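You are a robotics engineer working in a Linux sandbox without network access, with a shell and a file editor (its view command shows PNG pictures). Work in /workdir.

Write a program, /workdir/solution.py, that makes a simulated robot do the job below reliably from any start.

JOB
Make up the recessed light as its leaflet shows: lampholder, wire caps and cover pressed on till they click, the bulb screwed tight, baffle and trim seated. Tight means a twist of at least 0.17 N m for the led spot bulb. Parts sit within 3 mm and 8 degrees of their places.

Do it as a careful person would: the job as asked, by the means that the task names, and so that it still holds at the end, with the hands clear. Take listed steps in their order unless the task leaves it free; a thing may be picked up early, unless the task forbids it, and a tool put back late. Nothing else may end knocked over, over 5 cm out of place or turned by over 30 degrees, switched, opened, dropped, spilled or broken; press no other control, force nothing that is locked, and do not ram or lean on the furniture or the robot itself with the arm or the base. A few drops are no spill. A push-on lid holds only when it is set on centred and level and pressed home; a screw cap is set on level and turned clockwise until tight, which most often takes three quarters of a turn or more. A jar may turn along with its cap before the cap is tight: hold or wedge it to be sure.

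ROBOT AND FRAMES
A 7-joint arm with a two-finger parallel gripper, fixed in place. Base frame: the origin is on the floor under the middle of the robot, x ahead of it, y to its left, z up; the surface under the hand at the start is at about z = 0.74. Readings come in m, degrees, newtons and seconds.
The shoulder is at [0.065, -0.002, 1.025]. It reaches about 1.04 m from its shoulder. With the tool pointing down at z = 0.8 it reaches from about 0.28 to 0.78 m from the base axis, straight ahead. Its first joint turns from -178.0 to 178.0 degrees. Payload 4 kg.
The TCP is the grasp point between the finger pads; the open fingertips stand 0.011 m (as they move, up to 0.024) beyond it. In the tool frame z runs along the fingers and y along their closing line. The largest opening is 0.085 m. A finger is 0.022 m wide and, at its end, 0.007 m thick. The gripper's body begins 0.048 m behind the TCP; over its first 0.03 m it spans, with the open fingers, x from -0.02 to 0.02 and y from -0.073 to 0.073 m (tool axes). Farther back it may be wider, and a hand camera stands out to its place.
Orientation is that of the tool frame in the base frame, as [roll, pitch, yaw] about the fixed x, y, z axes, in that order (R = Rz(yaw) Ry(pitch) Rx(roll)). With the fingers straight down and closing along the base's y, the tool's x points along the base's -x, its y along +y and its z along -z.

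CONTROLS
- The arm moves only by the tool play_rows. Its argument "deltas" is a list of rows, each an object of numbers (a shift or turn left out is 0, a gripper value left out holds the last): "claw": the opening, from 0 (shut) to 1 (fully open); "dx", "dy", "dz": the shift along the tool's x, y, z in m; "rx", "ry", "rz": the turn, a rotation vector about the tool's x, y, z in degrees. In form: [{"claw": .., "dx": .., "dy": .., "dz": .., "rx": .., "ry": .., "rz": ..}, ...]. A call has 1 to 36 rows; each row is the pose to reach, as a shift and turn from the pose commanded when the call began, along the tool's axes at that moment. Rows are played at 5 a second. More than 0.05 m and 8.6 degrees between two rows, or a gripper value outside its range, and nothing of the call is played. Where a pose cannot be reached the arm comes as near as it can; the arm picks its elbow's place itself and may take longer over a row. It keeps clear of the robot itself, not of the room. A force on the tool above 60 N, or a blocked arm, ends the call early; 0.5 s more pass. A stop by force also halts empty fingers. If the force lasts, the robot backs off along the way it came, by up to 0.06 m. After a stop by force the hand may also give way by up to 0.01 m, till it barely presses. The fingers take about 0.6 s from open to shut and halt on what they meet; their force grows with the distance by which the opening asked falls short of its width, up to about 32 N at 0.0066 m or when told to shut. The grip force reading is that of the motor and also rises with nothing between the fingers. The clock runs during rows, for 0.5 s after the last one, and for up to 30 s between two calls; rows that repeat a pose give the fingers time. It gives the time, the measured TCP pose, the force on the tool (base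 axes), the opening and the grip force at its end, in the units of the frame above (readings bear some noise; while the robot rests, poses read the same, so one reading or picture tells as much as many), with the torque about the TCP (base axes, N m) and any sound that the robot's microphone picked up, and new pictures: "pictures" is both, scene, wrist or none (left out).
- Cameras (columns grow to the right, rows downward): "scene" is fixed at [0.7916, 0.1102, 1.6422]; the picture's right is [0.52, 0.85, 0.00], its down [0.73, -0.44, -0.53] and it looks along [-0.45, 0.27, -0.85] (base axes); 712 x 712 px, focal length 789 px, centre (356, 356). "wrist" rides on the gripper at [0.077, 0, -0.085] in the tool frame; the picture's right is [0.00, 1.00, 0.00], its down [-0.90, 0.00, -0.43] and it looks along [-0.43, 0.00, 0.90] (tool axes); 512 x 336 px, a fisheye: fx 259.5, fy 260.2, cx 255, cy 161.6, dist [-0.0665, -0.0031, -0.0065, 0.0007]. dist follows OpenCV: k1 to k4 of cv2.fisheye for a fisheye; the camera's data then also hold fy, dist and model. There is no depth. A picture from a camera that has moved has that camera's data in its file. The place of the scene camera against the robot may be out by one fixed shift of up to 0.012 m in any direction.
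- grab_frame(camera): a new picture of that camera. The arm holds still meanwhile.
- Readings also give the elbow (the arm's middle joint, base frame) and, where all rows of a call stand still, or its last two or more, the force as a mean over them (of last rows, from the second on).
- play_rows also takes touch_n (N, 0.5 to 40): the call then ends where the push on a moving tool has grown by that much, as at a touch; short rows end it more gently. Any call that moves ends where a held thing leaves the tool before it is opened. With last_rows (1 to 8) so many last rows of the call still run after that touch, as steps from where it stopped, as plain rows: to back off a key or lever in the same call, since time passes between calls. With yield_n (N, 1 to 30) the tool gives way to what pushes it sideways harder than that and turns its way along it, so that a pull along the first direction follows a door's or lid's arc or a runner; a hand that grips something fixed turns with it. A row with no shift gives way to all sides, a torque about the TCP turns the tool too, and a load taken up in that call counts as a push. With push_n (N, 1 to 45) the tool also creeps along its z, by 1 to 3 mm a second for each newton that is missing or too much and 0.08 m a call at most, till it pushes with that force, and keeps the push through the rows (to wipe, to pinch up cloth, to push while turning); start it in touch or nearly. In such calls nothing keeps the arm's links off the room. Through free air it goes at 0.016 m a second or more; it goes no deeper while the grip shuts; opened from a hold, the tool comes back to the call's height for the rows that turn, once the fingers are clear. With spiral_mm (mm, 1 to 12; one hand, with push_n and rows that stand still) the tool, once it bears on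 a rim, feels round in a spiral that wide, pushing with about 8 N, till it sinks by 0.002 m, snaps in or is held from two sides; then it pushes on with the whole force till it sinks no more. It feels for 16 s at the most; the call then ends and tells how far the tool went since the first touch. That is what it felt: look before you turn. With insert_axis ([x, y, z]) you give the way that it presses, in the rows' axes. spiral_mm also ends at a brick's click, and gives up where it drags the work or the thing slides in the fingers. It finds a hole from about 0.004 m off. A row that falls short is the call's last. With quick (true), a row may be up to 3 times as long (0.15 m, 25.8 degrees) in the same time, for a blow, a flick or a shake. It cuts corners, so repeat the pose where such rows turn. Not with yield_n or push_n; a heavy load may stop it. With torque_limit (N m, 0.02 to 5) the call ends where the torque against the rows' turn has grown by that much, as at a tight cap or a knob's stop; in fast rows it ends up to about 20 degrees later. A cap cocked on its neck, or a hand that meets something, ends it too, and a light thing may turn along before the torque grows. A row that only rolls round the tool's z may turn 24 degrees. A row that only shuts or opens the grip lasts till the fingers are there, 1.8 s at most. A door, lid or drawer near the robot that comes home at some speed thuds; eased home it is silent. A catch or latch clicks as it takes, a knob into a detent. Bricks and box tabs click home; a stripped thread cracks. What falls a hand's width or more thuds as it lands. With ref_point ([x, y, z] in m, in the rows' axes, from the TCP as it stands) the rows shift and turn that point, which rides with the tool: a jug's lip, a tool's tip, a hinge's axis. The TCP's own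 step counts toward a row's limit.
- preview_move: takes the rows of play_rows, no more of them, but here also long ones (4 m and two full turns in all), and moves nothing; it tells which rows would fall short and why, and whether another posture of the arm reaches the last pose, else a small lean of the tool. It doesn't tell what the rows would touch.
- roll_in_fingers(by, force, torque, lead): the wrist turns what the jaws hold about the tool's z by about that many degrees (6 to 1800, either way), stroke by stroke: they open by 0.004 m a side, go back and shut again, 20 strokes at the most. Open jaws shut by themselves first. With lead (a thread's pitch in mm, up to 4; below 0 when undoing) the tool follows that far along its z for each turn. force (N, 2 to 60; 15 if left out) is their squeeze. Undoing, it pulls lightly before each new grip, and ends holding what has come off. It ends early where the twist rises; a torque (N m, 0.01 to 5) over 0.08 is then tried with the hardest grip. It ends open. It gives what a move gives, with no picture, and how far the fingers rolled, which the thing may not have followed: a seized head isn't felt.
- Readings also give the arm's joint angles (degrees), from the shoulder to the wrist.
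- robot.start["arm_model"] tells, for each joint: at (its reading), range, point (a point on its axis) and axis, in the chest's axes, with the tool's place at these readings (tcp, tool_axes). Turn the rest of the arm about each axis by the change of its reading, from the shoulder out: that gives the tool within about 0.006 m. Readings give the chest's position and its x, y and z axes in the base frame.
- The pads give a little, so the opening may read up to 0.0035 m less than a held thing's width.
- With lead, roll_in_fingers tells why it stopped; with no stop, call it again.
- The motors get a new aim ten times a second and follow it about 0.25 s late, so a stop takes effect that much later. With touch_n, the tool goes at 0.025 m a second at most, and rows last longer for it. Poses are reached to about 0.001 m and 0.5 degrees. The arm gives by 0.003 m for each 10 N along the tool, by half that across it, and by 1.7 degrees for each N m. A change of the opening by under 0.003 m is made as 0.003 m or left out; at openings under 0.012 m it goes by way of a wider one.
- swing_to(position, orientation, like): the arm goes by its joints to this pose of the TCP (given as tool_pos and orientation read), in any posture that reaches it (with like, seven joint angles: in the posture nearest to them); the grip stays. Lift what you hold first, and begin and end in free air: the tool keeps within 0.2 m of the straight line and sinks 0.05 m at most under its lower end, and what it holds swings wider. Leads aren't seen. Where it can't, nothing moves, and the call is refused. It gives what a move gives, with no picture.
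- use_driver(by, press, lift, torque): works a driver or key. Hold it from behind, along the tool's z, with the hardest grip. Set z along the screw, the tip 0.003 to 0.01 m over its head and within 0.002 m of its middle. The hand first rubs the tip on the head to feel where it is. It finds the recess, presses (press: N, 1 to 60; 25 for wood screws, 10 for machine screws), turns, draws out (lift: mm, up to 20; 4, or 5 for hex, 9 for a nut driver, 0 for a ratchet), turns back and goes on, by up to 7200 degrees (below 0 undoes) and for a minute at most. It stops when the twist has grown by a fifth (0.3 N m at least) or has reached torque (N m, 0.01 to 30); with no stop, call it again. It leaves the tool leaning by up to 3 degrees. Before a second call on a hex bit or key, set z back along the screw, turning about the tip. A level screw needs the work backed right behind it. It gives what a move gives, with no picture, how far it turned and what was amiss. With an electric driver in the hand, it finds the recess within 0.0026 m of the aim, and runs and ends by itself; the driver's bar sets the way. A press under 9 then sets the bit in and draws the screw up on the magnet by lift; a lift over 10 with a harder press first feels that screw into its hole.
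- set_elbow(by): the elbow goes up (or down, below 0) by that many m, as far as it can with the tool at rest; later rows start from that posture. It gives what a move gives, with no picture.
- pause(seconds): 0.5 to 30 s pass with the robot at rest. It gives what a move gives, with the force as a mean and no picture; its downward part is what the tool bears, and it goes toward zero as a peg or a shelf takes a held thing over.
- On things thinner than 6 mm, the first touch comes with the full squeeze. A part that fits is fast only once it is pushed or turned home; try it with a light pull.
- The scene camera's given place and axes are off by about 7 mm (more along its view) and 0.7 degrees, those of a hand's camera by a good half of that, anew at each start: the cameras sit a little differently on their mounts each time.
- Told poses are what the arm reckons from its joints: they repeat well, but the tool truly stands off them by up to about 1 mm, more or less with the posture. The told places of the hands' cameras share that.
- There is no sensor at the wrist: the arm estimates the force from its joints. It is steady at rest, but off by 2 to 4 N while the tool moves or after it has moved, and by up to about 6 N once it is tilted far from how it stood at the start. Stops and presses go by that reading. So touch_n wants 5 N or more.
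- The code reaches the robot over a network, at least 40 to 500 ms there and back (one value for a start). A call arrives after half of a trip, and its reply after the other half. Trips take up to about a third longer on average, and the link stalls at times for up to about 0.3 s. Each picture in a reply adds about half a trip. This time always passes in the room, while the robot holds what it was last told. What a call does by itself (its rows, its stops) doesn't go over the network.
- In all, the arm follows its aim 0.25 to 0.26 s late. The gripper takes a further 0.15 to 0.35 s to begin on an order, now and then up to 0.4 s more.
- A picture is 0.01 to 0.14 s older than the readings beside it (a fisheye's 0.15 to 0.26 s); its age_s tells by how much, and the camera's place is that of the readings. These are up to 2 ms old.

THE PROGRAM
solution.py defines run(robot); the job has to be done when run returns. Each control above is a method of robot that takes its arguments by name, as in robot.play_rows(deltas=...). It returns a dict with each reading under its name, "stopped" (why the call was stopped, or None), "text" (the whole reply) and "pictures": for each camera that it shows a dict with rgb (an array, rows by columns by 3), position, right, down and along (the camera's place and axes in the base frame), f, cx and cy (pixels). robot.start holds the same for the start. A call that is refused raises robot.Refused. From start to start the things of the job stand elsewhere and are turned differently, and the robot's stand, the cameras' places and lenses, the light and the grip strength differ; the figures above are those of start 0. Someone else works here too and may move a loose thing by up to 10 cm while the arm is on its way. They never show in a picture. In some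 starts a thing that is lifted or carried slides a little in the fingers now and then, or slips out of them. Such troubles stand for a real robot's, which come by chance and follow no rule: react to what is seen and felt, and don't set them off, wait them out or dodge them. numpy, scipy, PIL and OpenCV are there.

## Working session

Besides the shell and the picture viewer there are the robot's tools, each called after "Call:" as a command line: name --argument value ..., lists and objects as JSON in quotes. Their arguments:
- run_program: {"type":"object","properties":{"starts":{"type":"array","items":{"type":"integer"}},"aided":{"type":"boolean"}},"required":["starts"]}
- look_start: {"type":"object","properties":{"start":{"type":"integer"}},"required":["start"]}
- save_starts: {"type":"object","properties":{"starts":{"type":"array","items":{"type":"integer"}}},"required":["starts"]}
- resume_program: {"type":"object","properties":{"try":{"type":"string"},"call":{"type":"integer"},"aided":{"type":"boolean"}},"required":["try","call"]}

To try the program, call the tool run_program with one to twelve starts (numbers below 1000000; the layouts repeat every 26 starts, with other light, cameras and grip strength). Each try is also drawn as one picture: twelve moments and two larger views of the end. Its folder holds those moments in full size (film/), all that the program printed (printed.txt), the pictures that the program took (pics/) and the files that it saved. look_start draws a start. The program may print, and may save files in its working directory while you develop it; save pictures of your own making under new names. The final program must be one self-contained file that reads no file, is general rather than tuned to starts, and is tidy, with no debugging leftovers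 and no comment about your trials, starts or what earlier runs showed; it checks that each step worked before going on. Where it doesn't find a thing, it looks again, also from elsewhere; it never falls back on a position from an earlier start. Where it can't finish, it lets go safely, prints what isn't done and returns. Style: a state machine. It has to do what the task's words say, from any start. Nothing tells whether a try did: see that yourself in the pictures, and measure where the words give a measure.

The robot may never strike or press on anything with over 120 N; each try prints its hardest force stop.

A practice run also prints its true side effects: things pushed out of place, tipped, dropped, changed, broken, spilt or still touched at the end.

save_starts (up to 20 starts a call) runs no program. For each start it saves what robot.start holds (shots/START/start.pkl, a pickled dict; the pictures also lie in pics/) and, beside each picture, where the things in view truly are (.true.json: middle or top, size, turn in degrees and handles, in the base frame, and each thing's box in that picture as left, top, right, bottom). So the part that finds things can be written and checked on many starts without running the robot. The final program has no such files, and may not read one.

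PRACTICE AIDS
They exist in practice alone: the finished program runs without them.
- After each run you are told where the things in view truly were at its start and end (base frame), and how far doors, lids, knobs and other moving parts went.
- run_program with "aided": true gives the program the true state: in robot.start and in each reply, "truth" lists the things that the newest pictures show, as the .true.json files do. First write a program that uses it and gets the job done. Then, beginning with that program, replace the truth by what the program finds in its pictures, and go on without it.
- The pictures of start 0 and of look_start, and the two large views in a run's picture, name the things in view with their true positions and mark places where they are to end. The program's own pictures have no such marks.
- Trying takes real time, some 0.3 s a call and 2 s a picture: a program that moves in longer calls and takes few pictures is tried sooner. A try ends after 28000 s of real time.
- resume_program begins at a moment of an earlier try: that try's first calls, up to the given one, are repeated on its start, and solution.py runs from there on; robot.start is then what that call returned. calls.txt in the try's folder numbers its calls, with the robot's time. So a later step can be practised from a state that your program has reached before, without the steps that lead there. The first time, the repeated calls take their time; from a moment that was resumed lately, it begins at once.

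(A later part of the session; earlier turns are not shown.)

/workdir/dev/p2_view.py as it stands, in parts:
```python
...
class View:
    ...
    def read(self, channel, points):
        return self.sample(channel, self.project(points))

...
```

Call:
run_program --starts '[2000,2001,2002,2003,2004,2005,2006,2007,2008,2009,2010,2011]'

```text
start 2000: the program ran to its end; ended at 992 s after 412 calls; force stops 0; side effects: none; picture: runs/064_start2000/film.png
truly, at the start (base frame, m): light baffle middle [0.356, 0.224, 0.758], turned 113.0 degrees; light trim ring middle [0.436, 0.417, 0.749], turned -139.0 degrees; porcelain lampholder middle [0.671, 0.104, 0.759], turned 111.0 degrees; led spot bulb middle [0.788, -0.04, 0.76], turned 120.0 degrees; push-on wire cap middle [0.654, 0.296, 0.747], turned -126.0 degrees; push-on wire cap middle [0.683, 0.039, 0.747], turned 47.0 degrees; push-on wire cap middle [0.66, -0.127, 0.747], turned 121.0 degrees; splice cover middle [0.821, 0.149, 0.745], turned 17.0 degrees
truly, at the end (base frame, m): light baffle middle [0.552, 0.254, 0.826], turned 84.0 degrees; light trim ring middle [0.553, 0.253, 0.846], turned -169.0 degrees; porcelain lampholder middle [0.552, 0.254, 0.781], turned 126.0 degrees; led spot bulb middle [0.552, 0.254, 0.812], turned -97.0 degrees; splice cover middle [0.635, 0.171, 0.799], turned -45.0 degrees; recessed light leaflet middle [0.812, 0.443, 0.873], turned -48.0 degrees
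The light is made up.

start 2001: the program ran to its end; ended at 870 s after 364 calls; force stops 0; side effects: none; picture: runs/064_start2001/film.png
truly, at the start (base frame, m): light baffle middle [0.162, 0.469, 0.758], turned -61.0 degrees; light trim ring middle [0.311, 0.623, 0.749], turned -126.0 degrees; porcelain lampholder middle [0.334, 0.244, 0.759], turned 165.0 degrees; led spot bulb middle [0.284, 0.363, 0.763], turned -41.0 degrees; push-on wire cap middle [0.343, 0.317, 0.747], turned -74.0 degrees; push-on wire cap middle [0.594, 0.416, 0.747], turned 1.0 degrees; push-on wire cap middle [0.462, 0.261, 0.747], turned 136.0 degrees; splice cover middle [0.609, 0.247, 0.745], turned -24.0 degrees
truly, at the end (base frame, m): light baffle middle [0.375, 0.431, 0.826], turned -91.0 degrees; light trim ring middle [0.376, 0.432, 0.846], turned -110.0 degrees; porcelain lampholder middle [0.375, 0.431, 0.781], turned -165.0 degrees; led spot bulb middle [0.375, 0.431, 0.812], turned -116.0 degrees; splice cover middle [0.458, 0.348, 0.799], turned -45.0 degrees; recessed light leaflet middle [0.616, 0.611, 0.873], turned -48.0 degrees
The light is made up.

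start 2002: the program ran to its end; ended at 949 s after 369 calls; force stops 0; side effects: none; picture: runs/064_start2002/film.png
truly, at the start (base frame, m): light baffle middle [0.198, 0.374, 0.758], turned -52.0 degrees; light trim ring middle [0.145, 0.576, 0.749], turned -8.0 degrees; porcelain lampholder middle [0.341, 0.632, 0.759], turned -124.0 degrees; led spot bulb middle [0.597, 0.422, 0.76], turned 10.0 degrees; push-on wire cap middle [0.544, 0.486, 0.747], turned -115.0 degrees; push-on wire cap middle [0.489, 0.387, 0.747], turned 100.0 degrees; push-on wire cap middle [0.632, 0.329, 0.747], turned 121.0 degrees; splice cover middle [0.633, 0.527, 0.745], turned -171.0 degrees
truly, at the end (base frame, m): light baffle middle [0.36, 0.52, 0.826], turned -97.0 degrees; light trim ring middle [0.361, 0.52, 0.846], turned -7.0 degrees; porcelain lampholder middle [0.36, 0.52, 0.781], turned -154.0 degrees; led spot bulb middle [0.36, 0.52, 0.812], turned -29.0 degrees; splice cover middle [0.478, 0.52, 0.799], turned -180.0 degrees; recessed light leaflet middle [0.3, 0.816, 0.873], turned -2.0 degrees
The light is made up.

start 2003: the program ran to its end; ended at 811 s after 366 calls; force stops 0; side effects: none; picture: runs/064_start2003/film.png
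truly, at the start (base frame, m): light baffle middle [0.187, 0.487, 0.758], turned -19.0 degrees; light trim ring middle [0.358, 0.634, 0.749], turned 44.0 degrees; porcelain lampholder middle [0.436, 0.187, 0.759], turned -154.0 degrees; led spot bulb middle [0.722, 0.179, 0.76], turned -114.0 degrees; push-on wire cap middle [0.566, 0.447, 0.747], turned 9.0 degrees; push-on wire cap middle [0.474, 0.108, 0.747], turned -159.0 degrees; push-on wire cap middle [0.548, 0.068, 0.747], turned 164.0 degrees; splice cover middle [0.63, 0.251, 0.745], turned -52.0 degrees
truly, at the end (base frame, m): light baffle middle [0.446, 0.432, 0.826], turned -63.0 degrees; light trim ring middle [0.446, 0.432, 0.846], turned 44.0 degrees; porcelain lampholder middle [0.446, 0.431, 0.781], turned -108.0 degrees; led spot bulb middle [0.446, 0.431, 0.812], turned -23.0 degrees; splice cover middle [0.529, 0.348, 0.799], turned -45.0 degrees; recessed light leaflet middle [0.726, 0.546, 0.873], turned -29.0 degrees
The light is made up.

start 2004: the program ran to its end; ended at 768 s after 355 calls; force stops 0; side effects: none; picture: runs/064_start2004/film.png
truly, at the start (base frame, m): light baffle middle [0.149, 0.545, 0.758], turned 163.0 degrees; light trim ring middle [0.272, 0.752, 0.749], turned 129.0 degrees; porcelain lampholder middle [0.253, 0.456, 0.759], turned -54.0 degrees; led spot bulb middle [0.612, 0.337, 0.76], turned 72.0 degrees; push-on wire cap middle [0.309, 0.418, 0.747], turned -164.0 degrees; push-on wire cap middle [0.417, 0.21, 0.747], turned -22.0 degrees; push-on wire cap middle [0.543, 0.416, 0.747], turned 139.0 degrees; splice cover middle [0.455, 0.367, 0.745], turned 163.0 degrees
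truly, at the end (base frame, m): light baffle middle [0.339, 0.537, 0.826], turned 134.0 degrees; light trim ring middle [0.338, 0.538, 0.846], turned 85.0 degrees; porcelain lampholder middle [0.339, 0.537, 0.781], turned -90.0 degrees; led spot bulb middle [0.339, 0.537, 0.812], turned -64.0 degrees; splice cover middle [0.423, 0.454, 0.799], turned 135.0 degrees; recessed light leaflet middle [0.592, 0.737, 0.873], turned -47.0 degrees
The light is made up.

start 2005: the program ran to its end; ended at 952 s after 382 calls; force stops 0; side effects: none; picture: runs/064_start2005/film.png
truly, at the start (base frame, m): light baffle middle [0.208, 0.541, 0.758], turned 178.0 degrees; light trim ring middle [0.314, 0.719, 0.749], turned -52.0 degrees; porcelain lampholder middle [0.522, 0.336, 0.759], turned -89.0 degrees; led spot bulb middle [0.438, 0.268, 0.76], turned 32.0 degrees; push-on wire cap middle [0.671, 0.337, 0.747], turned 25.0 degrees; push-on wire cap middle [0.379, 0.351, 0.747], turned 154.0 degrees; push-on wire cap middle [0.492, 0.219, 0.747], turned -88.0 degrees; splice cover middle [0.755, 0.435, 0.745], turned -76.0 degrees
truly, at the end (base frame, m): light baffle middle [0.411, 0.537, 0.826], turned 149.0 degrees; light trim ring middle [0.411, 0.537, 0.846], turned -40.0 degrees; porcelain lampholder middle [0.41, 0.537, 0.781], turned -88.0 degrees; led spot bulb middle [0.41, 0.537, 0.812], turned -138.0 degrees; splice cover middle [0.494, 0.454, 0.799], turned -45.0 degrees; recessed light leaflet middle [0.586, 0.793, 0.873], turned -41.0 degrees
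The light is made up.

start 2006: the program ran to its end; ended at 749 s after 334 calls; force stops 0; side effects: none; picture: runs/064_start2006/film.png
truly, at the start (base frame, m): light baffle middle [0.261, 0.47, 0.758], turned -88.0 degrees; light trim ring middle [0.371, 0.648, 0.749], turned 45.0 degrees; porcelain lampholder middle [0.432, 0.294, 0.759], turned 165.0 degrees; led spot bulb middle [0.453, 0.198, 0.76], turned 80.0 degrees; push-on wire cap middle [0.661, 0.156, 0.747], turned -179.0 degrees; push-on wire cap middle [0.59, 0.05, 0.747], turned -23.0 degrees; push-on wire cap middle [0.398, 0.24, 0.747], turned -90.0 degrees; splice cover middle [0.709, 0.271, 0.745], turned 57.0 degrees
truly, at the end (base frame, m): light baffle middle [0.445, 0.431, 0.826], turned -119.0 degrees; light trim ring middle [0.446, 0.432, 0.846], turned 44.0 degrees; porcelain lampholder middle [0.446, 0.431, 0.781], turned -165.0 degrees; led spot bulb middle [0.446, 0.431, 0.812], turned 136.0 degrees; splice cover middle [0.529, 0.348, 0.799], turned -46.0 degrees; recessed light leaflet middle [0.747, 0.551, 0.873], turned -54.0 degrees
The light is made up.

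start 2007: the program ran to its end; ended at 751 s after 342 calls; force stops 0; side effects: none; picture: runs/064_start2007/film.png
truly, at the start (base frame, m): light baffle middle [0.184, 0.524, 0.758], turned 89.0 degrees; light trim ring middle [0.297, 0.7, 0.749], turned 142.0 degrees; porcelain lampholder middle [0.58, 0.477, 0.759], turned -11.0 degrees; led spot bulb middle [0.629, 0.089, 0.755], turned -42.0 degrees; push-on wire cap middle [0.481, 0.257, 0.747], turned -103.0 degrees; push-on wire cap middle [0.325, 0.335, 0.747], turned 145.0 degrees; push-on wire cap middle [0.423, 0.293, 0.747], turned -64.0 degrees; splice cover middle [0.778, 0.396, 0.745], turned 167.0 degrees
truly, at the end (base frame, m): light baffle middle [0.41, 0.466, 0.826], turned 59.0 degrees; light trim ring middle [0.41, 0.467, 0.846], turned 157.0 degrees; porcelain lampholder middle [0.41, 0.467, 0.781], turned 33.0 degrees; led spot bulb middle [0.41, 0.467, 0.812], turned -44.0 degrees; splice cover middle [0.494, 0.383, 0.799], turned 135.0 degrees; recessed light leaflet middle [0.611, 0.675, 0.873], turned -46.0 degrees
The light is made up.

start 2008: the program ran to its end; ended at 1018 s after 440 calls; force stops 0; side effects: none; picture: runs/064_start2008/film.png
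truly, at the start (base frame, m): light baffle middle [0.32, 0.488, 0.758], turned 178.0 degrees; light trim ring middle [0.554, 0.627, 0.749], turned -166.0 degrees; porcelain lampholder middle [0.569, 0.266, 0.759], turned -13.0 degrees; led spot bulb middle [0.284, 0.029, 0.76], turned 85.0 degrees; push-on wire cap middle [0.404, 0.204, 0.747], turned 41.0 degrees; push-on wire cap middle [0.283, 0.346, 0.747], turned -7.0 degrees; push-on wire cap middle [0.561, 0.371, 0.747], turned -59.0 degrees; splice cover middle [0.501, 0.094, 0.745], turned -28.0 degrees
truly, at the end (base frame, m): light baffle middle [0.47, 0.39, 0.826], turned 163.0 degrees; light trim ring middle [0.469, 0.39, 0.846], turned 148.0 degrees; porcelain lampholder middle [0.47, 0.39, 0.781], turned 15.0 degrees; led spot bulb middle [0.47, 0.39, 0.812], turned 154.0 degrees; splice cover middle [0.47, 0.272, 0.799], turned -90.0 degrees; recessed light leaflet middle [0.771, 0.413, 0.873], turned -93.0 degrees
The light is made up.

start 2009: the program ran to its end; ended at 871 s after 392 calls; force stops 0; side effects: none; picture: runs/064_start2009/film.png
truly, at the start (base frame, m): light baffle middle [0.504, 0.443, 0.758], turned 2.0 degrees; light trim ring middle [0.719, 0.403, 0.749], turned 108.0 degrees; porcelain lampholder middle [0.673, -0.023, 0.759], turned 25.0 degrees; led spot bulb middle [0.496, 0.218, 0.76], turned -21.0 degrees; push-on wire cap middle [0.714, 0.221, 0.747], turned 31.0 degrees; push-on wire cap middle [0.504, 0.075, 0.747], turned 65.0 degrees; push-on wire cap middle [0.442, -0.058, 0.747], turned 6.0 degrees; splice cover middle [0.554, -0.077, 0.745], turned -178.0 degrees
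truly, at the end (base frame, m): light baffle middle [0.621, 0.191, 0.826], turned 1.0 degrees; light trim ring middle [0.621, 0.19, 0.846], turned 63.0 degrees; porcelain lampholder middle [0.62, 0.19, 0.781], turned 53.0 degrees; led spot bulb middle [0.62, 0.19, 0.812], turned -69.0 degrees; splice cover middle [0.62, 0.072, 0.799], turned -90.0 degrees; recessed light leaflet middle [0.918, 0.036, 0.873], turned -82.0 degrees
The light is made up.

start 2010: the program ran to its end; ended at 810 s after 358 calls; force stops 0; side effects: none; picture: runs/064_start2010/film.png
truly, at the start (base frame, m): light baffle middle [0.079, 0.568, 0.758], turned -114.0 degrees; light trim ring middle [0.215, 0.732, 0.749], turned -59.0 degrees; porcelain lampholder middle [0.543, 0.211, 0.759], turned 155.0 degrees; led spot bulb middle [0.287, 0.383, 0.76], turned -72.0 degrees; push-on wire cap middle [0.527, 0.447, 0.747], turned -155.0 degrees; push-on wire cap middle [0.351, 0.265, 0.747], turned -160.0 degrees; push-on wire cap middle [0.409, 0.258, 0.747], turned 174.0 degrees; splice cover middle [0.488, 0.337, 0.745], turned -2.0 degrees
truly, at the end (base frame, m): light baffle middle [0.34, 0.537, 0.826], turned -167.0 degrees; light trim ring middle [0.34, 0.537, 0.846], turned -43.0 degrees; porcelain lampholder middle [0.34, 0.537, 0.781], turned 154.0 degrees; led spot bulb middle [0.34, 0.537, 0.812], turned -88.0 degrees; splice cover middle [0.423, 0.454, 0.799], turned -45.0 degrees; recessed light leaflet middle [0.53, 0.762, 0.873], turned -49.0 degrees
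The light is made up.

start 2011: the program ran to its end; ended at 994 s after 422 calls; force stops 0; side effects: none; picture: runs/064_start2011/film.png
truly, at the start (base frame, m): light baffle middle [0.081, 0.595, 0.758], turned 157.0 degrees; light trim ring middle [0.232, 0.762, 0.749], turned -43.0 degrees; porcelain lampholder middle [0.552, 0.228, 0.759], turned -16.0 degrees; led spot bulb middle [0.186, 0.513, 0.76], turned 121.0 degrees; push-on wire cap middle [0.266, 0.348, 0.747], turned -165.0 degrees; push-on wire cap middle [0.539, 0.461, 0.747], turned 28.0 degrees; splice cover middle [0.425, 0.282, 0.745], turned 143.0 degrees
truly, at the end (base frame, m): light baffle middle [0.339, 0.537, 0.826], turned 111.0 degrees; light trim ring middle [0.34, 0.537, 0.846], turned -27.0 degrees; porcelain lampholder middle [0.339, 0.537, 0.781], turned 45.0 degrees; led spot bulb middle [0.339, 0.537, 0.812], turned -98.0 degrees; splice cover middle [0.423, 0.454, 0.799], turned 135.0 degrees; recessed light leaflet middle [0.608, 0.711, 0.873], turned -52.0 degrees
The light is made up.
```

```bash
cd /workdir && md5sum solution.py && for d in runs/064_start20*; do echo "$d pics: $(ls $d/pics/*wrist*.png 2>/dev/null | wc -l) wrist, $(ls $d/pics/*scene*.png 2>/dev/null | wc -l) scene; $(tail -n 3 $d/printed.txt | tr '\n' '|' | cut -c1-200)"; done; echo; cat /tmp/caps.py; echo ------; cat /tmp/mm.py; echo ------; cat /tmp/map.py; ls runs/064_start2000; head -30 runs/064_start2000/calls.txt
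```

```text
cb4aa885fc7677d6026d9e50879a7ab0  solution.py
runs/064_start2000 pics: 95 wrist, 1 scene; The light is made up.|
runs/064_start2001 pics: 83 wrist, 1 scene; The light is made up.|
runs/064_start2002 pics: 83 wrist, 1 scene; The light is made up.|
runs/064_start2003 pics: 82 wrist, 1 scene; The light is made up.|
runs/064_start2004 pics: 82 wrist, 1 scene; The light is made up.|
runs/064_start2005 pics: 92 wrist, 1 scene; The light is made up.|
runs/064_start2006 pics: 73 wrist, 1 scene; The light is made up.|
runs/064_start2007 pics: 72 wrist, 1 scene; The light is made up.|
runs/064_start2008 pics: 107 wrist, 1 scene; The light is made up.|
runs/064_start2009 pics: 90 wrist, 1 scene; The light is made up.|
runs/064_start2010 pics: 83 wrist, 1 scene; The light is made up.|
runs/064_start2011 pics: 92 wrist, 1 scene; The light is made up.|

import glob,cv2,numpy as np,os,json,re
ends={1000:(.41,.467,.494,.383),1001:(.339,.608,.423,.525),1002:(.304,.502,.387,.419),1003:(.57,-.11,.57,-.228),1004:(.446,.431,.529,.348),1005:(.375,.431,.458,.348),
1006:(.375,.502,.458,.419),1007:(.481,.325,.564,.242),1008:(.269,.537,.352,.454),1009:(.34,.608,.423,.525),1010:(.41,.467,.494,.383),1011:(.52,.24,.52,.122)}
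tiles=[]
for s,(hx,hy,bx,by) in ends.items():
    u=np.array([bx-hx,by-hy,0]);u/=np.linalg.norm(u);v=np.cross([0,0,1],u)
    P=np.array([[bx,by,0.796]+k*0.0328*v for k in(-1,0,1)]);best=None
    for f in sorted(glob.glob(f'runs/052_start{s}/pics/*_wrist.png')):
        c=json.load(open(f[:-3]+'json'));R=np.column_stack([c[k] for k in('right','down','along')]);q=(P-c['position'])@R
        if (q[:,2]<0.02).any(): continue
        r=np.hypot(q[:,0],q[:,1]);th=np.arctan2(r,q[:,2]);d=th*np.polyval([*c['dist'][::-1],1],th**2)
        px=q[:,:2]*(d/r)[:,None]*[c['f'],c['fy']]+[c['cx'],c['cy']]
        if px.min()<8 or px[:,0].max()>503 or px[:,1].max()>327: continue
        im=cv2.imread(f);b,g,rr=cv2.split(im.astype(float));o=((rr-(g+b)/2)>0.42*rr)&(rr>50)
        sc=min(o[int(y)-7:int(y)+8,int(x)-7:int(x)+8].mean() for x,y in px)
        if best is None or sc>best[0]: best=(sc,f,px,im)
    sc,f,px,im=best;m=px.mean(0);h=max(45,np.linalg.norm(px[0]-px[2])*1.0)
    t=cv2.warpAffine(im,np.array([[130/h,0,130-m[0]*130/h],[0,130/h,130-m[1]*130/h]]),(260,260))
    cv2.putText(t,f'{s} {os.path.basename(f)[:3]} {sc:.2f}',(2,14),0,0.5,(0,255,0),1);tiles.append(t)
cv2.imwrite('/tmp/c.png',np.vstack([np.hstack(tiles[i:i+6]) for i in(0,6)]))
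------
import sys,glob,cv2,numpy as np,os
run,a,b=sys.argv[1],int(sys.argv[2]),int(sys.argv[3]); out=sys.argv[4]
sc=float(sys.argv[5]) if len(sys.argv)>5 else 0.34
fs=sorted(glob.glob(f'/workdir/runs/{run}/pics/*_wrist.png'))[a:b]
ims=[]
for f in fs:
    im=cv2.resize(cv2.imread(f),None,fx=sc,fy=sc,interpolation=cv2.INTER_AREA)
    cv2.putText(im,os.path.basename(f)[:3],(2,12),0,0.45,(0,255,0),1); ims.append(im)
C=int(1800/(512*sc))
while len(ims)%C: ims.append(ims[0]*0)
cv2.imwrite(out,np.vstack([np.hstack(ims[i:i+C]) for i in range(0,len(ims),C)]))
------
import sys,glob,os,json,numpy as np
run=sys.argv[1]; lo,hi=int(sys.argv[2]),int(sys.argv[3])
calls=[l.split() for l in open(f'runs/{run}/calls.txt') if l.strip()]
pics=sorted(glob.glob(f'runs/{run}/pics/*_wrist.json'))[1:]
k=0;prev=0;out=[]
for c in calls:
    t=float(c[1]); s=f"{c[0]}:{c[3][:4]} {t-prev:.1f}s"; prev=t
    if c[3]=='grab_frame':
        j=json.load(open(pics[k])); s=f"{c[0]}:PIC {os.path.basename(pics[k])[:3]} {j['position']}\n"; cur=int(os.path.basename(pics[k])[:3]); k+=1
        if lo<=cur<=hi: print(' '.join(out),s,end='')
        out=[]
    else: out.append(s)
calls.txt
film
film.png
pics
printed.txt
solution.py
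1 8.5 s swing_to
2 8.8 s grab_frame
3 11.3 s swing_to
4 11.7 s grab_frame
5 14.3 s swing_to
6 14.6 s grab_frame
7 19.8 s play_rows
8 20.1 s grab_frame
9 22.7 s play_rows
10 23.1 s grab_frame
11 26.9 s play_rows
12 27.2 s grab_frame
13 30.8 s play_rows
14 31.1 s grab_frame
15 37.5 s play_rows
16 40.5 s play_rows
17 40.9 s grab_frame
18 43.6 s play_rows
19 43.9 s grab_frame
20 47.4 s play_rows
21 47.7 s grab_frame
22 49.3 s play_rows
23 52.1 s play_rows
24 53.9 s play_rows
25 54.3 s grab_frame
26 60.0 s play_rows
27 60.3 s grab_frame
28 62.3 s play_rows
29 65.0 s play_rows
30 66.7 s play_rows
```

View /workdir/runs/064_start2008/film.png

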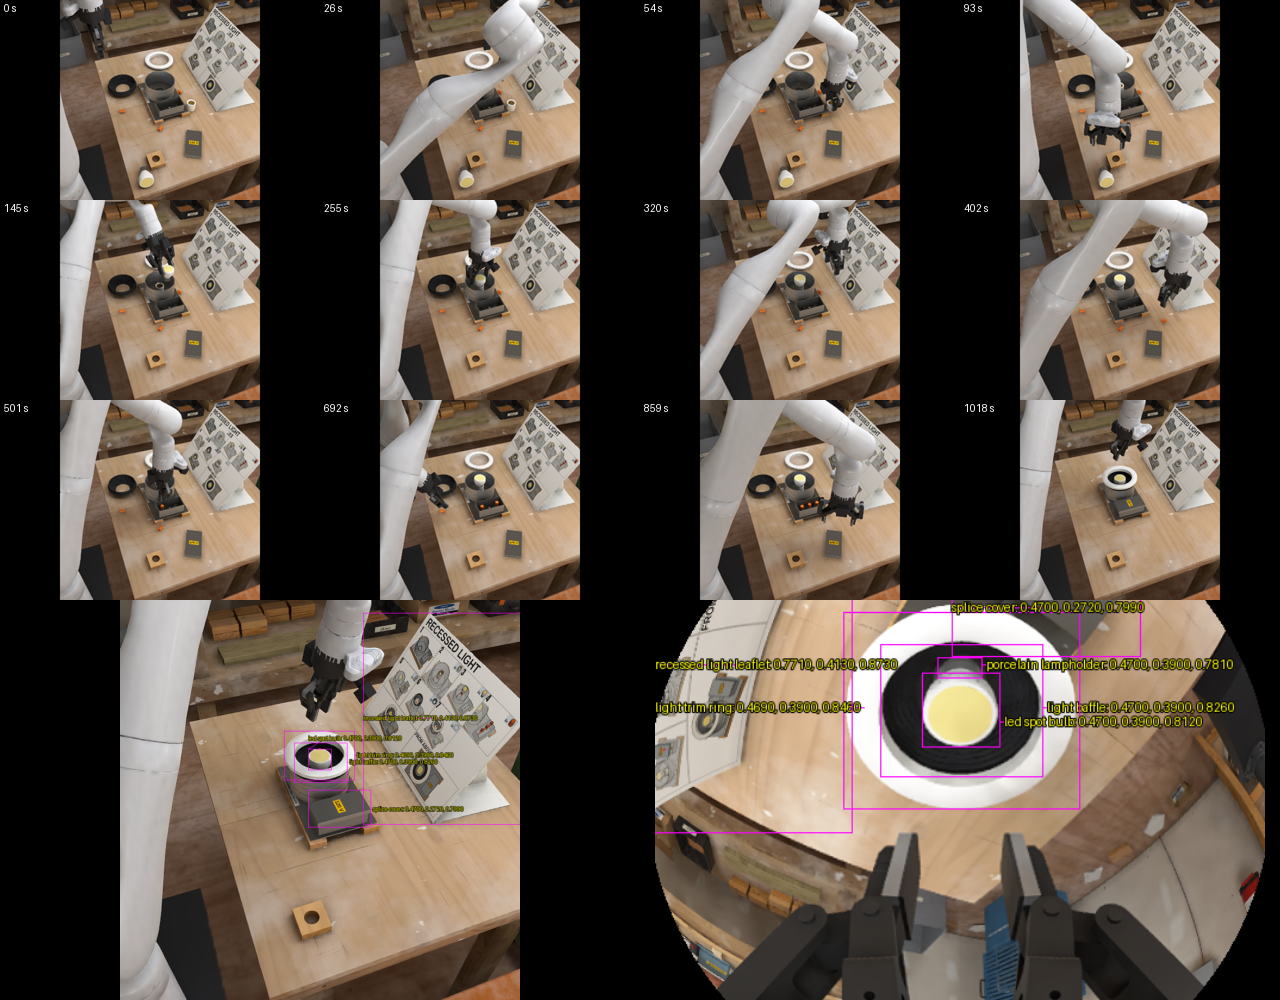

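```bash
cd /workdir && python3 - <<'E'
import re
s=open('/tmp/caps.py').read()
new="""ends={2000:(.552,.254,.635,.171),2001:(.375,.431,.458,.348),2002:(.36,.52,.478,.52),2003:(.446,.431,.529,.348),2004:(.339,.537,.423,.454),2005:(.41,.537,.494,.454),
2006:(.446,.431,.529,.348),2007:(.41,.467,.494,.383),2008:(.47,.39,.47,.272),2009:(.62,.19,.62,.072),2010:(.34,.537,.423,.454),2011:(.339,.537,.423,.454)}
tiles=[]"""
s=re.sub(r"ends=\{.*?\}\ntiles=\[\]",new,s,flags=re.S).replace('runs/052_','runs/064_')
open('/tmp/caps64.py','w').write(s)
E
python3 /tmp/caps64.py; python3 /tmp/mm.py 064_start2008 0 110 /tmp/a.png 0.34; python3 /tmp/mm.py 064_start2000 0 110 /tmp/b.png 0.34
```

```text
(no output)
```

View /tmp/c.png

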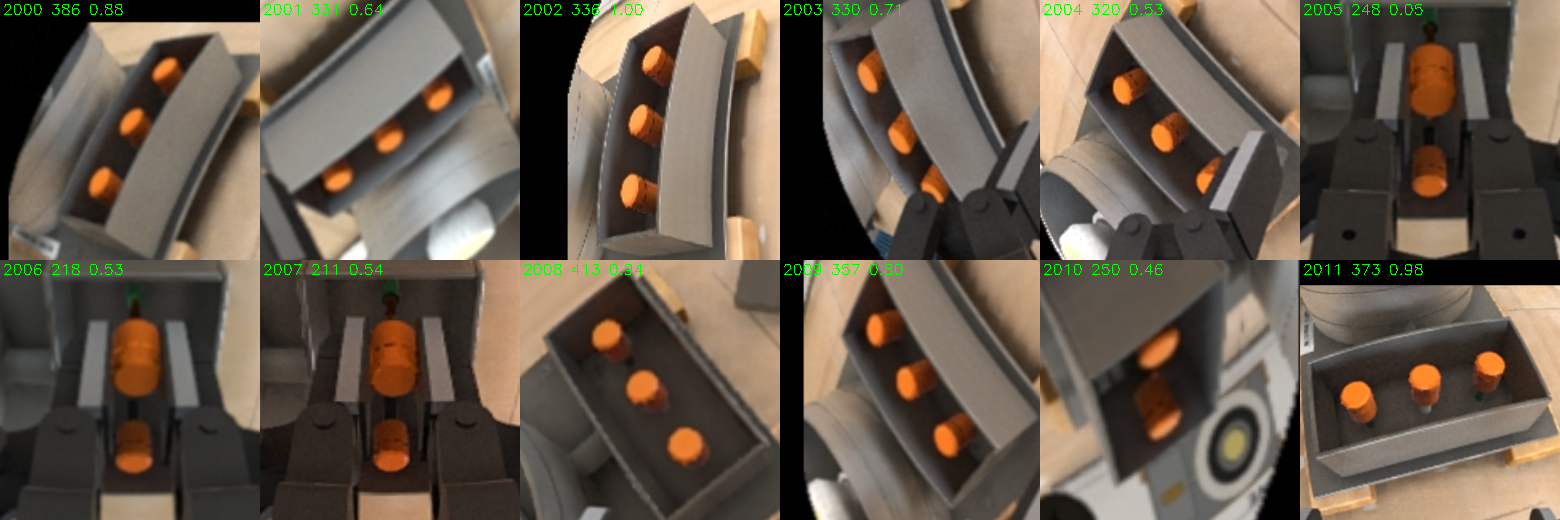

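View /tmp/a.png

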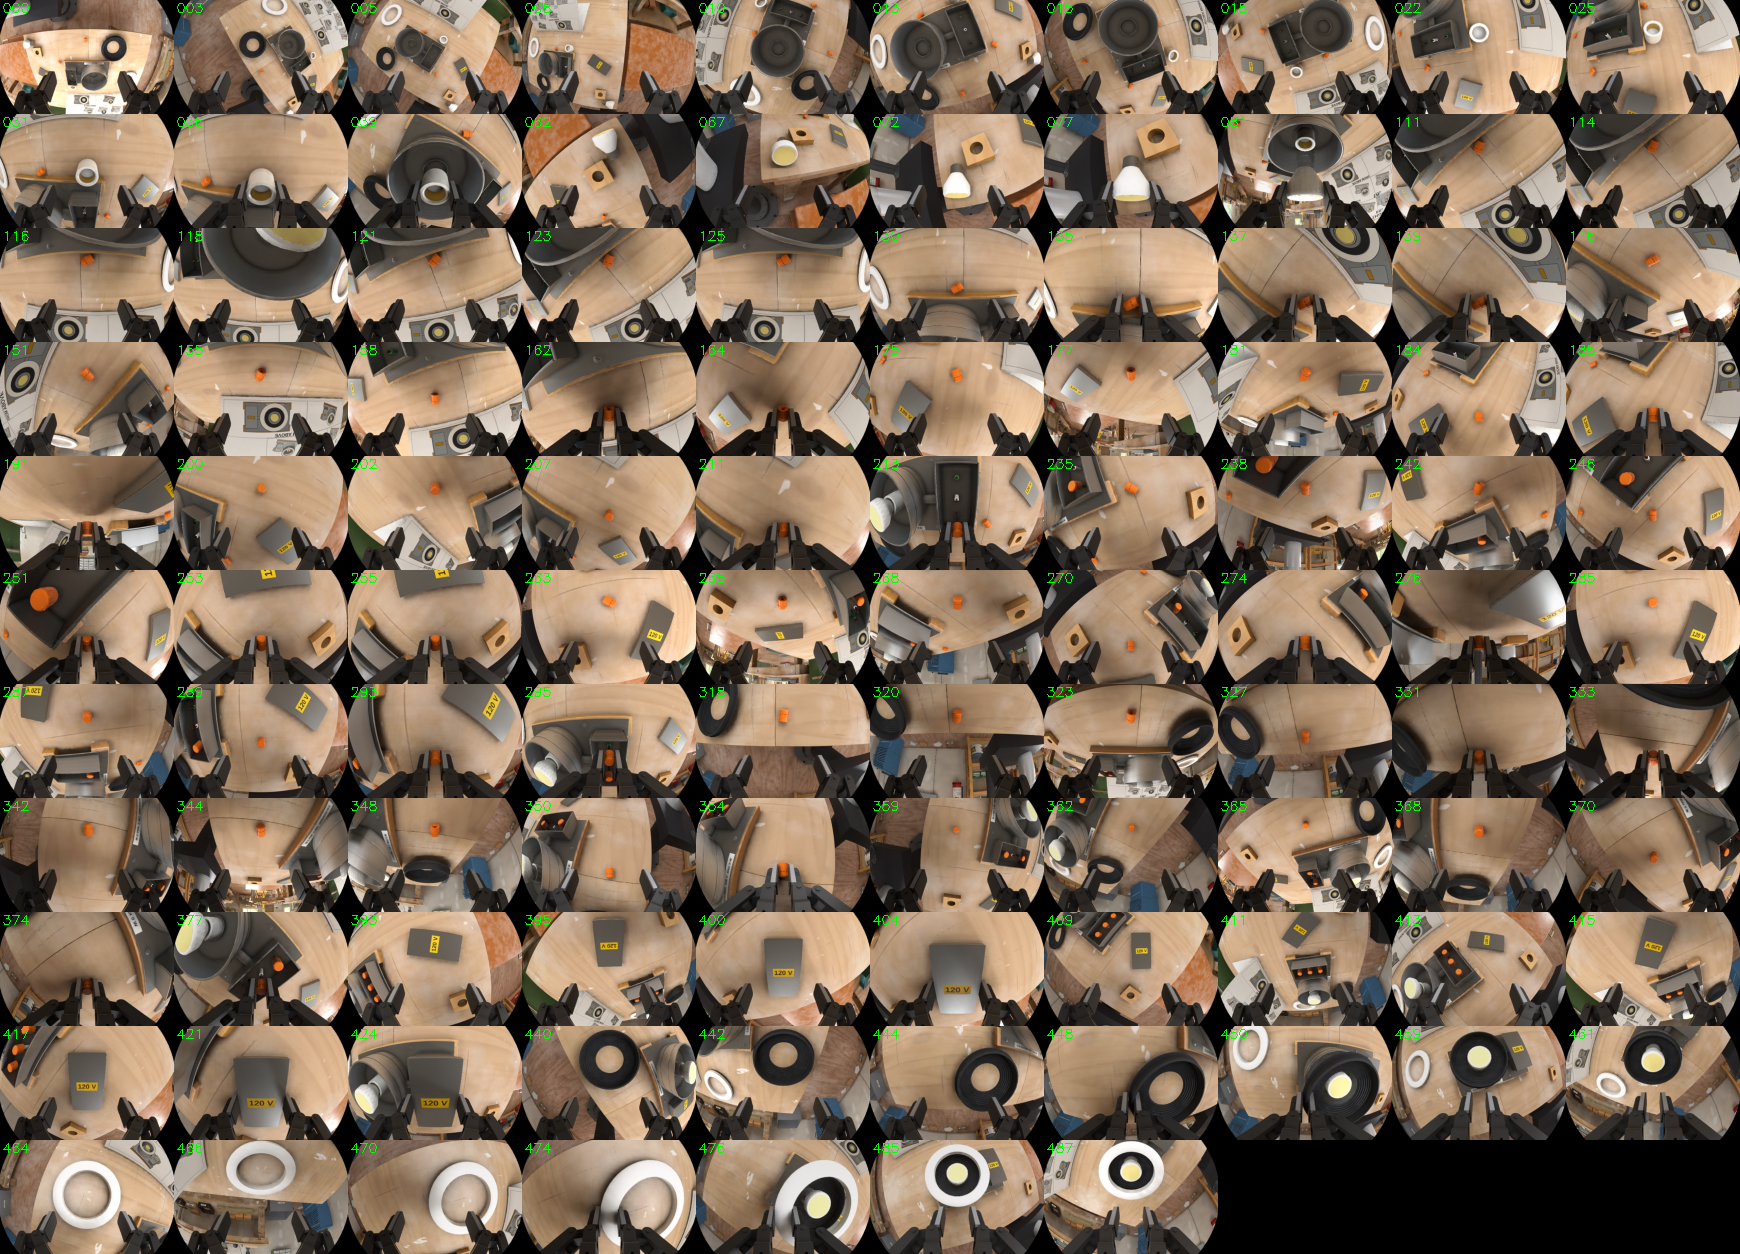

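View /tmp/b.png

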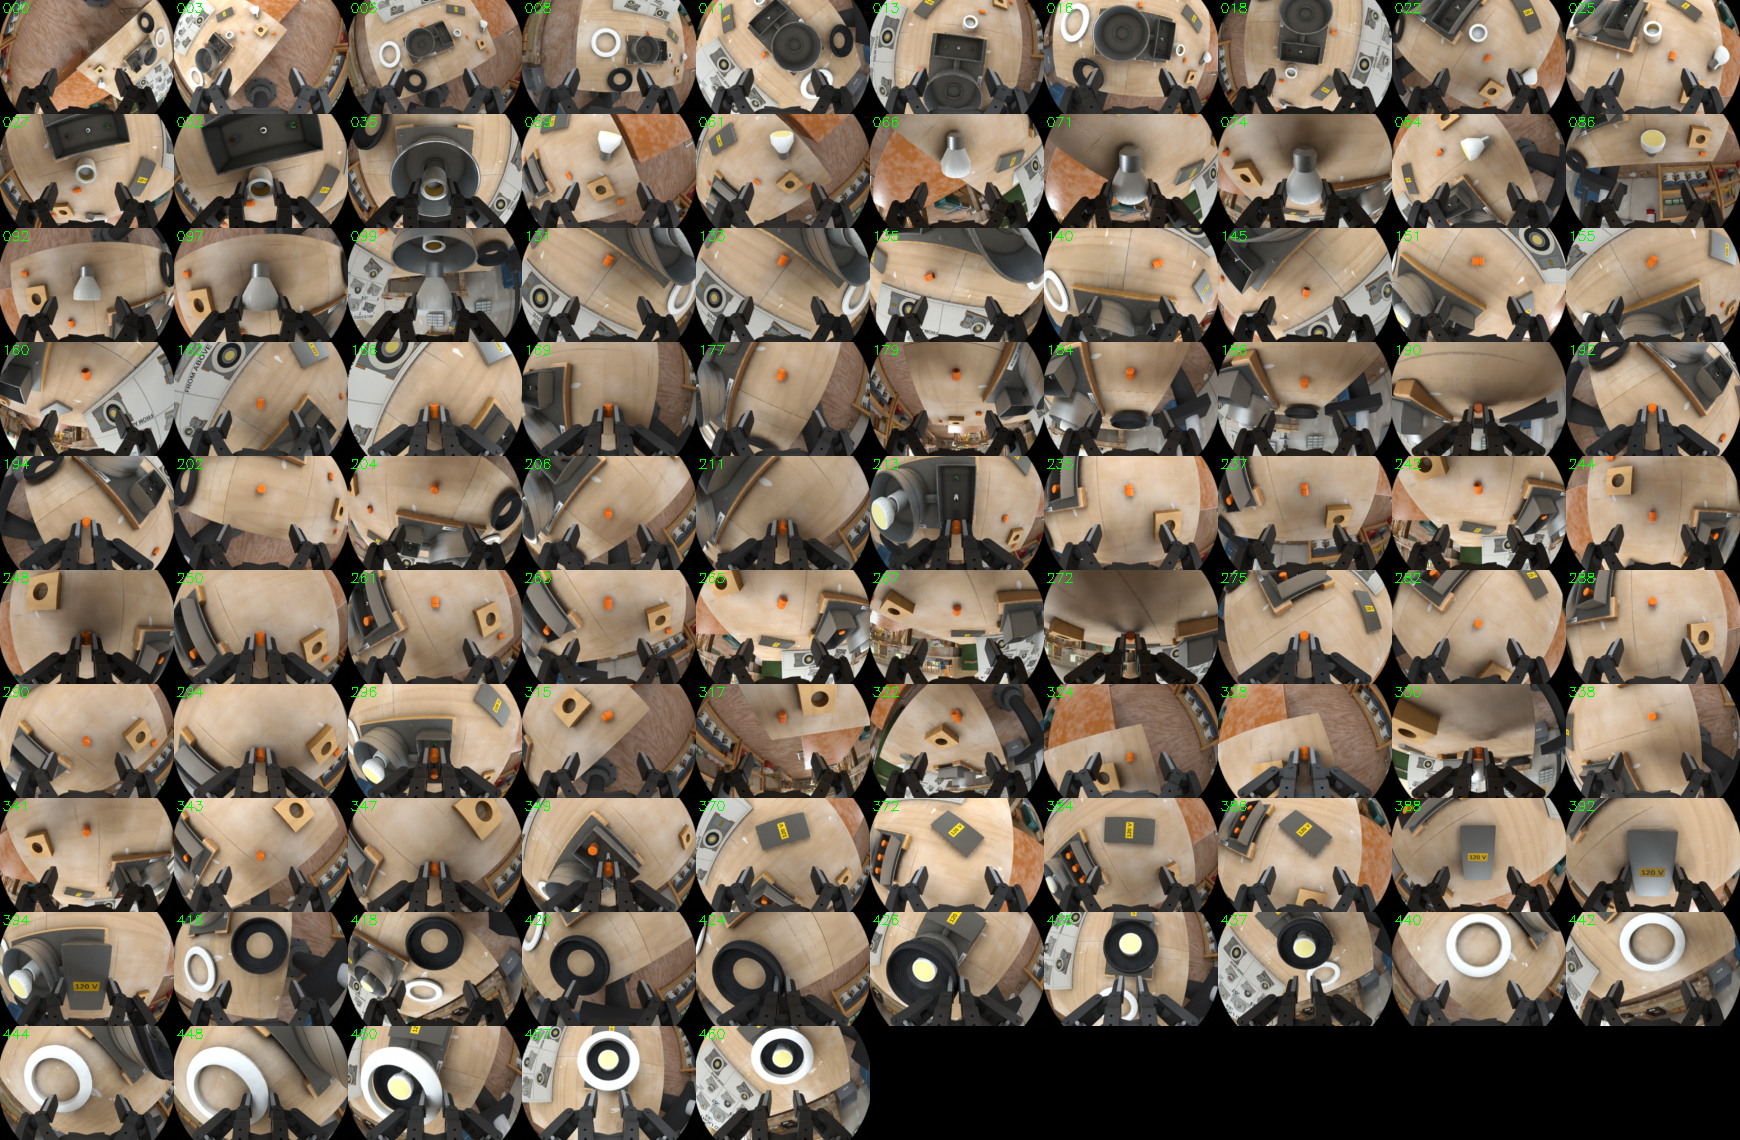

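```bash
cd /workdir && ls runs/064_start2005/film | head -20; for s in 2005 2006 2007 2010; do python3 /tmp/mm.py 064_start$s 0 110 /tmp/m$s.png 0.34; done; sed -n '/^def .*cap/p;/^class /p;/^    def /p' dev/p5_job* | head -80
```

```text
00_0s.png
01_26s.png
02_69s.png
03_93s.png
04_123s.png
05_163s.png
06_306s.png
07_383s.png
08_480s.png
09_597s.png
10_836s.png
11_952s.png
class Job:
    def __init__(self, robot):
    def run(self):
    def shape(self):
    def home(self):
    def update_solids(self):
    def observe(self):
    def go_to_view(self, target, distance, **options):
    def view_thing(self, along=-UP):
    def miss(self, count=1):
    def forget_thing(self):
    def lose_thing(self):
    def is_home(self, pose):
    def shut_to(self):
    def holding(self):
    def askew(self):
    def see_grip(self, anyhow=False):
    def check_grip(self, anyhow=False):
    def tool_for(self, place):
    def convey(self, goal, margin):
    def land(self, place):
    def height_over(self, place):
    def let_go(self, place, play):
    def fingers_on(self, point, width=0.0, **options):
    def lift_hand(self):
    def survey(self):
    def calibrate(self):
    def search(self):
    def examine(self):
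    def locate(self):
    def measure(self):
    def plan(self):
    def drag(self):
    def pick(self):
    def draw_out(self):
    def carry(self):
    def set_down(self):
    def insert(self):
    def press(self):
    def screw(self):
    def seat(self):
    def advance(self):
    def go_back(self):
    def recover(self):
    def give_up(self):
    def retreat(self):
    def report(self):
```

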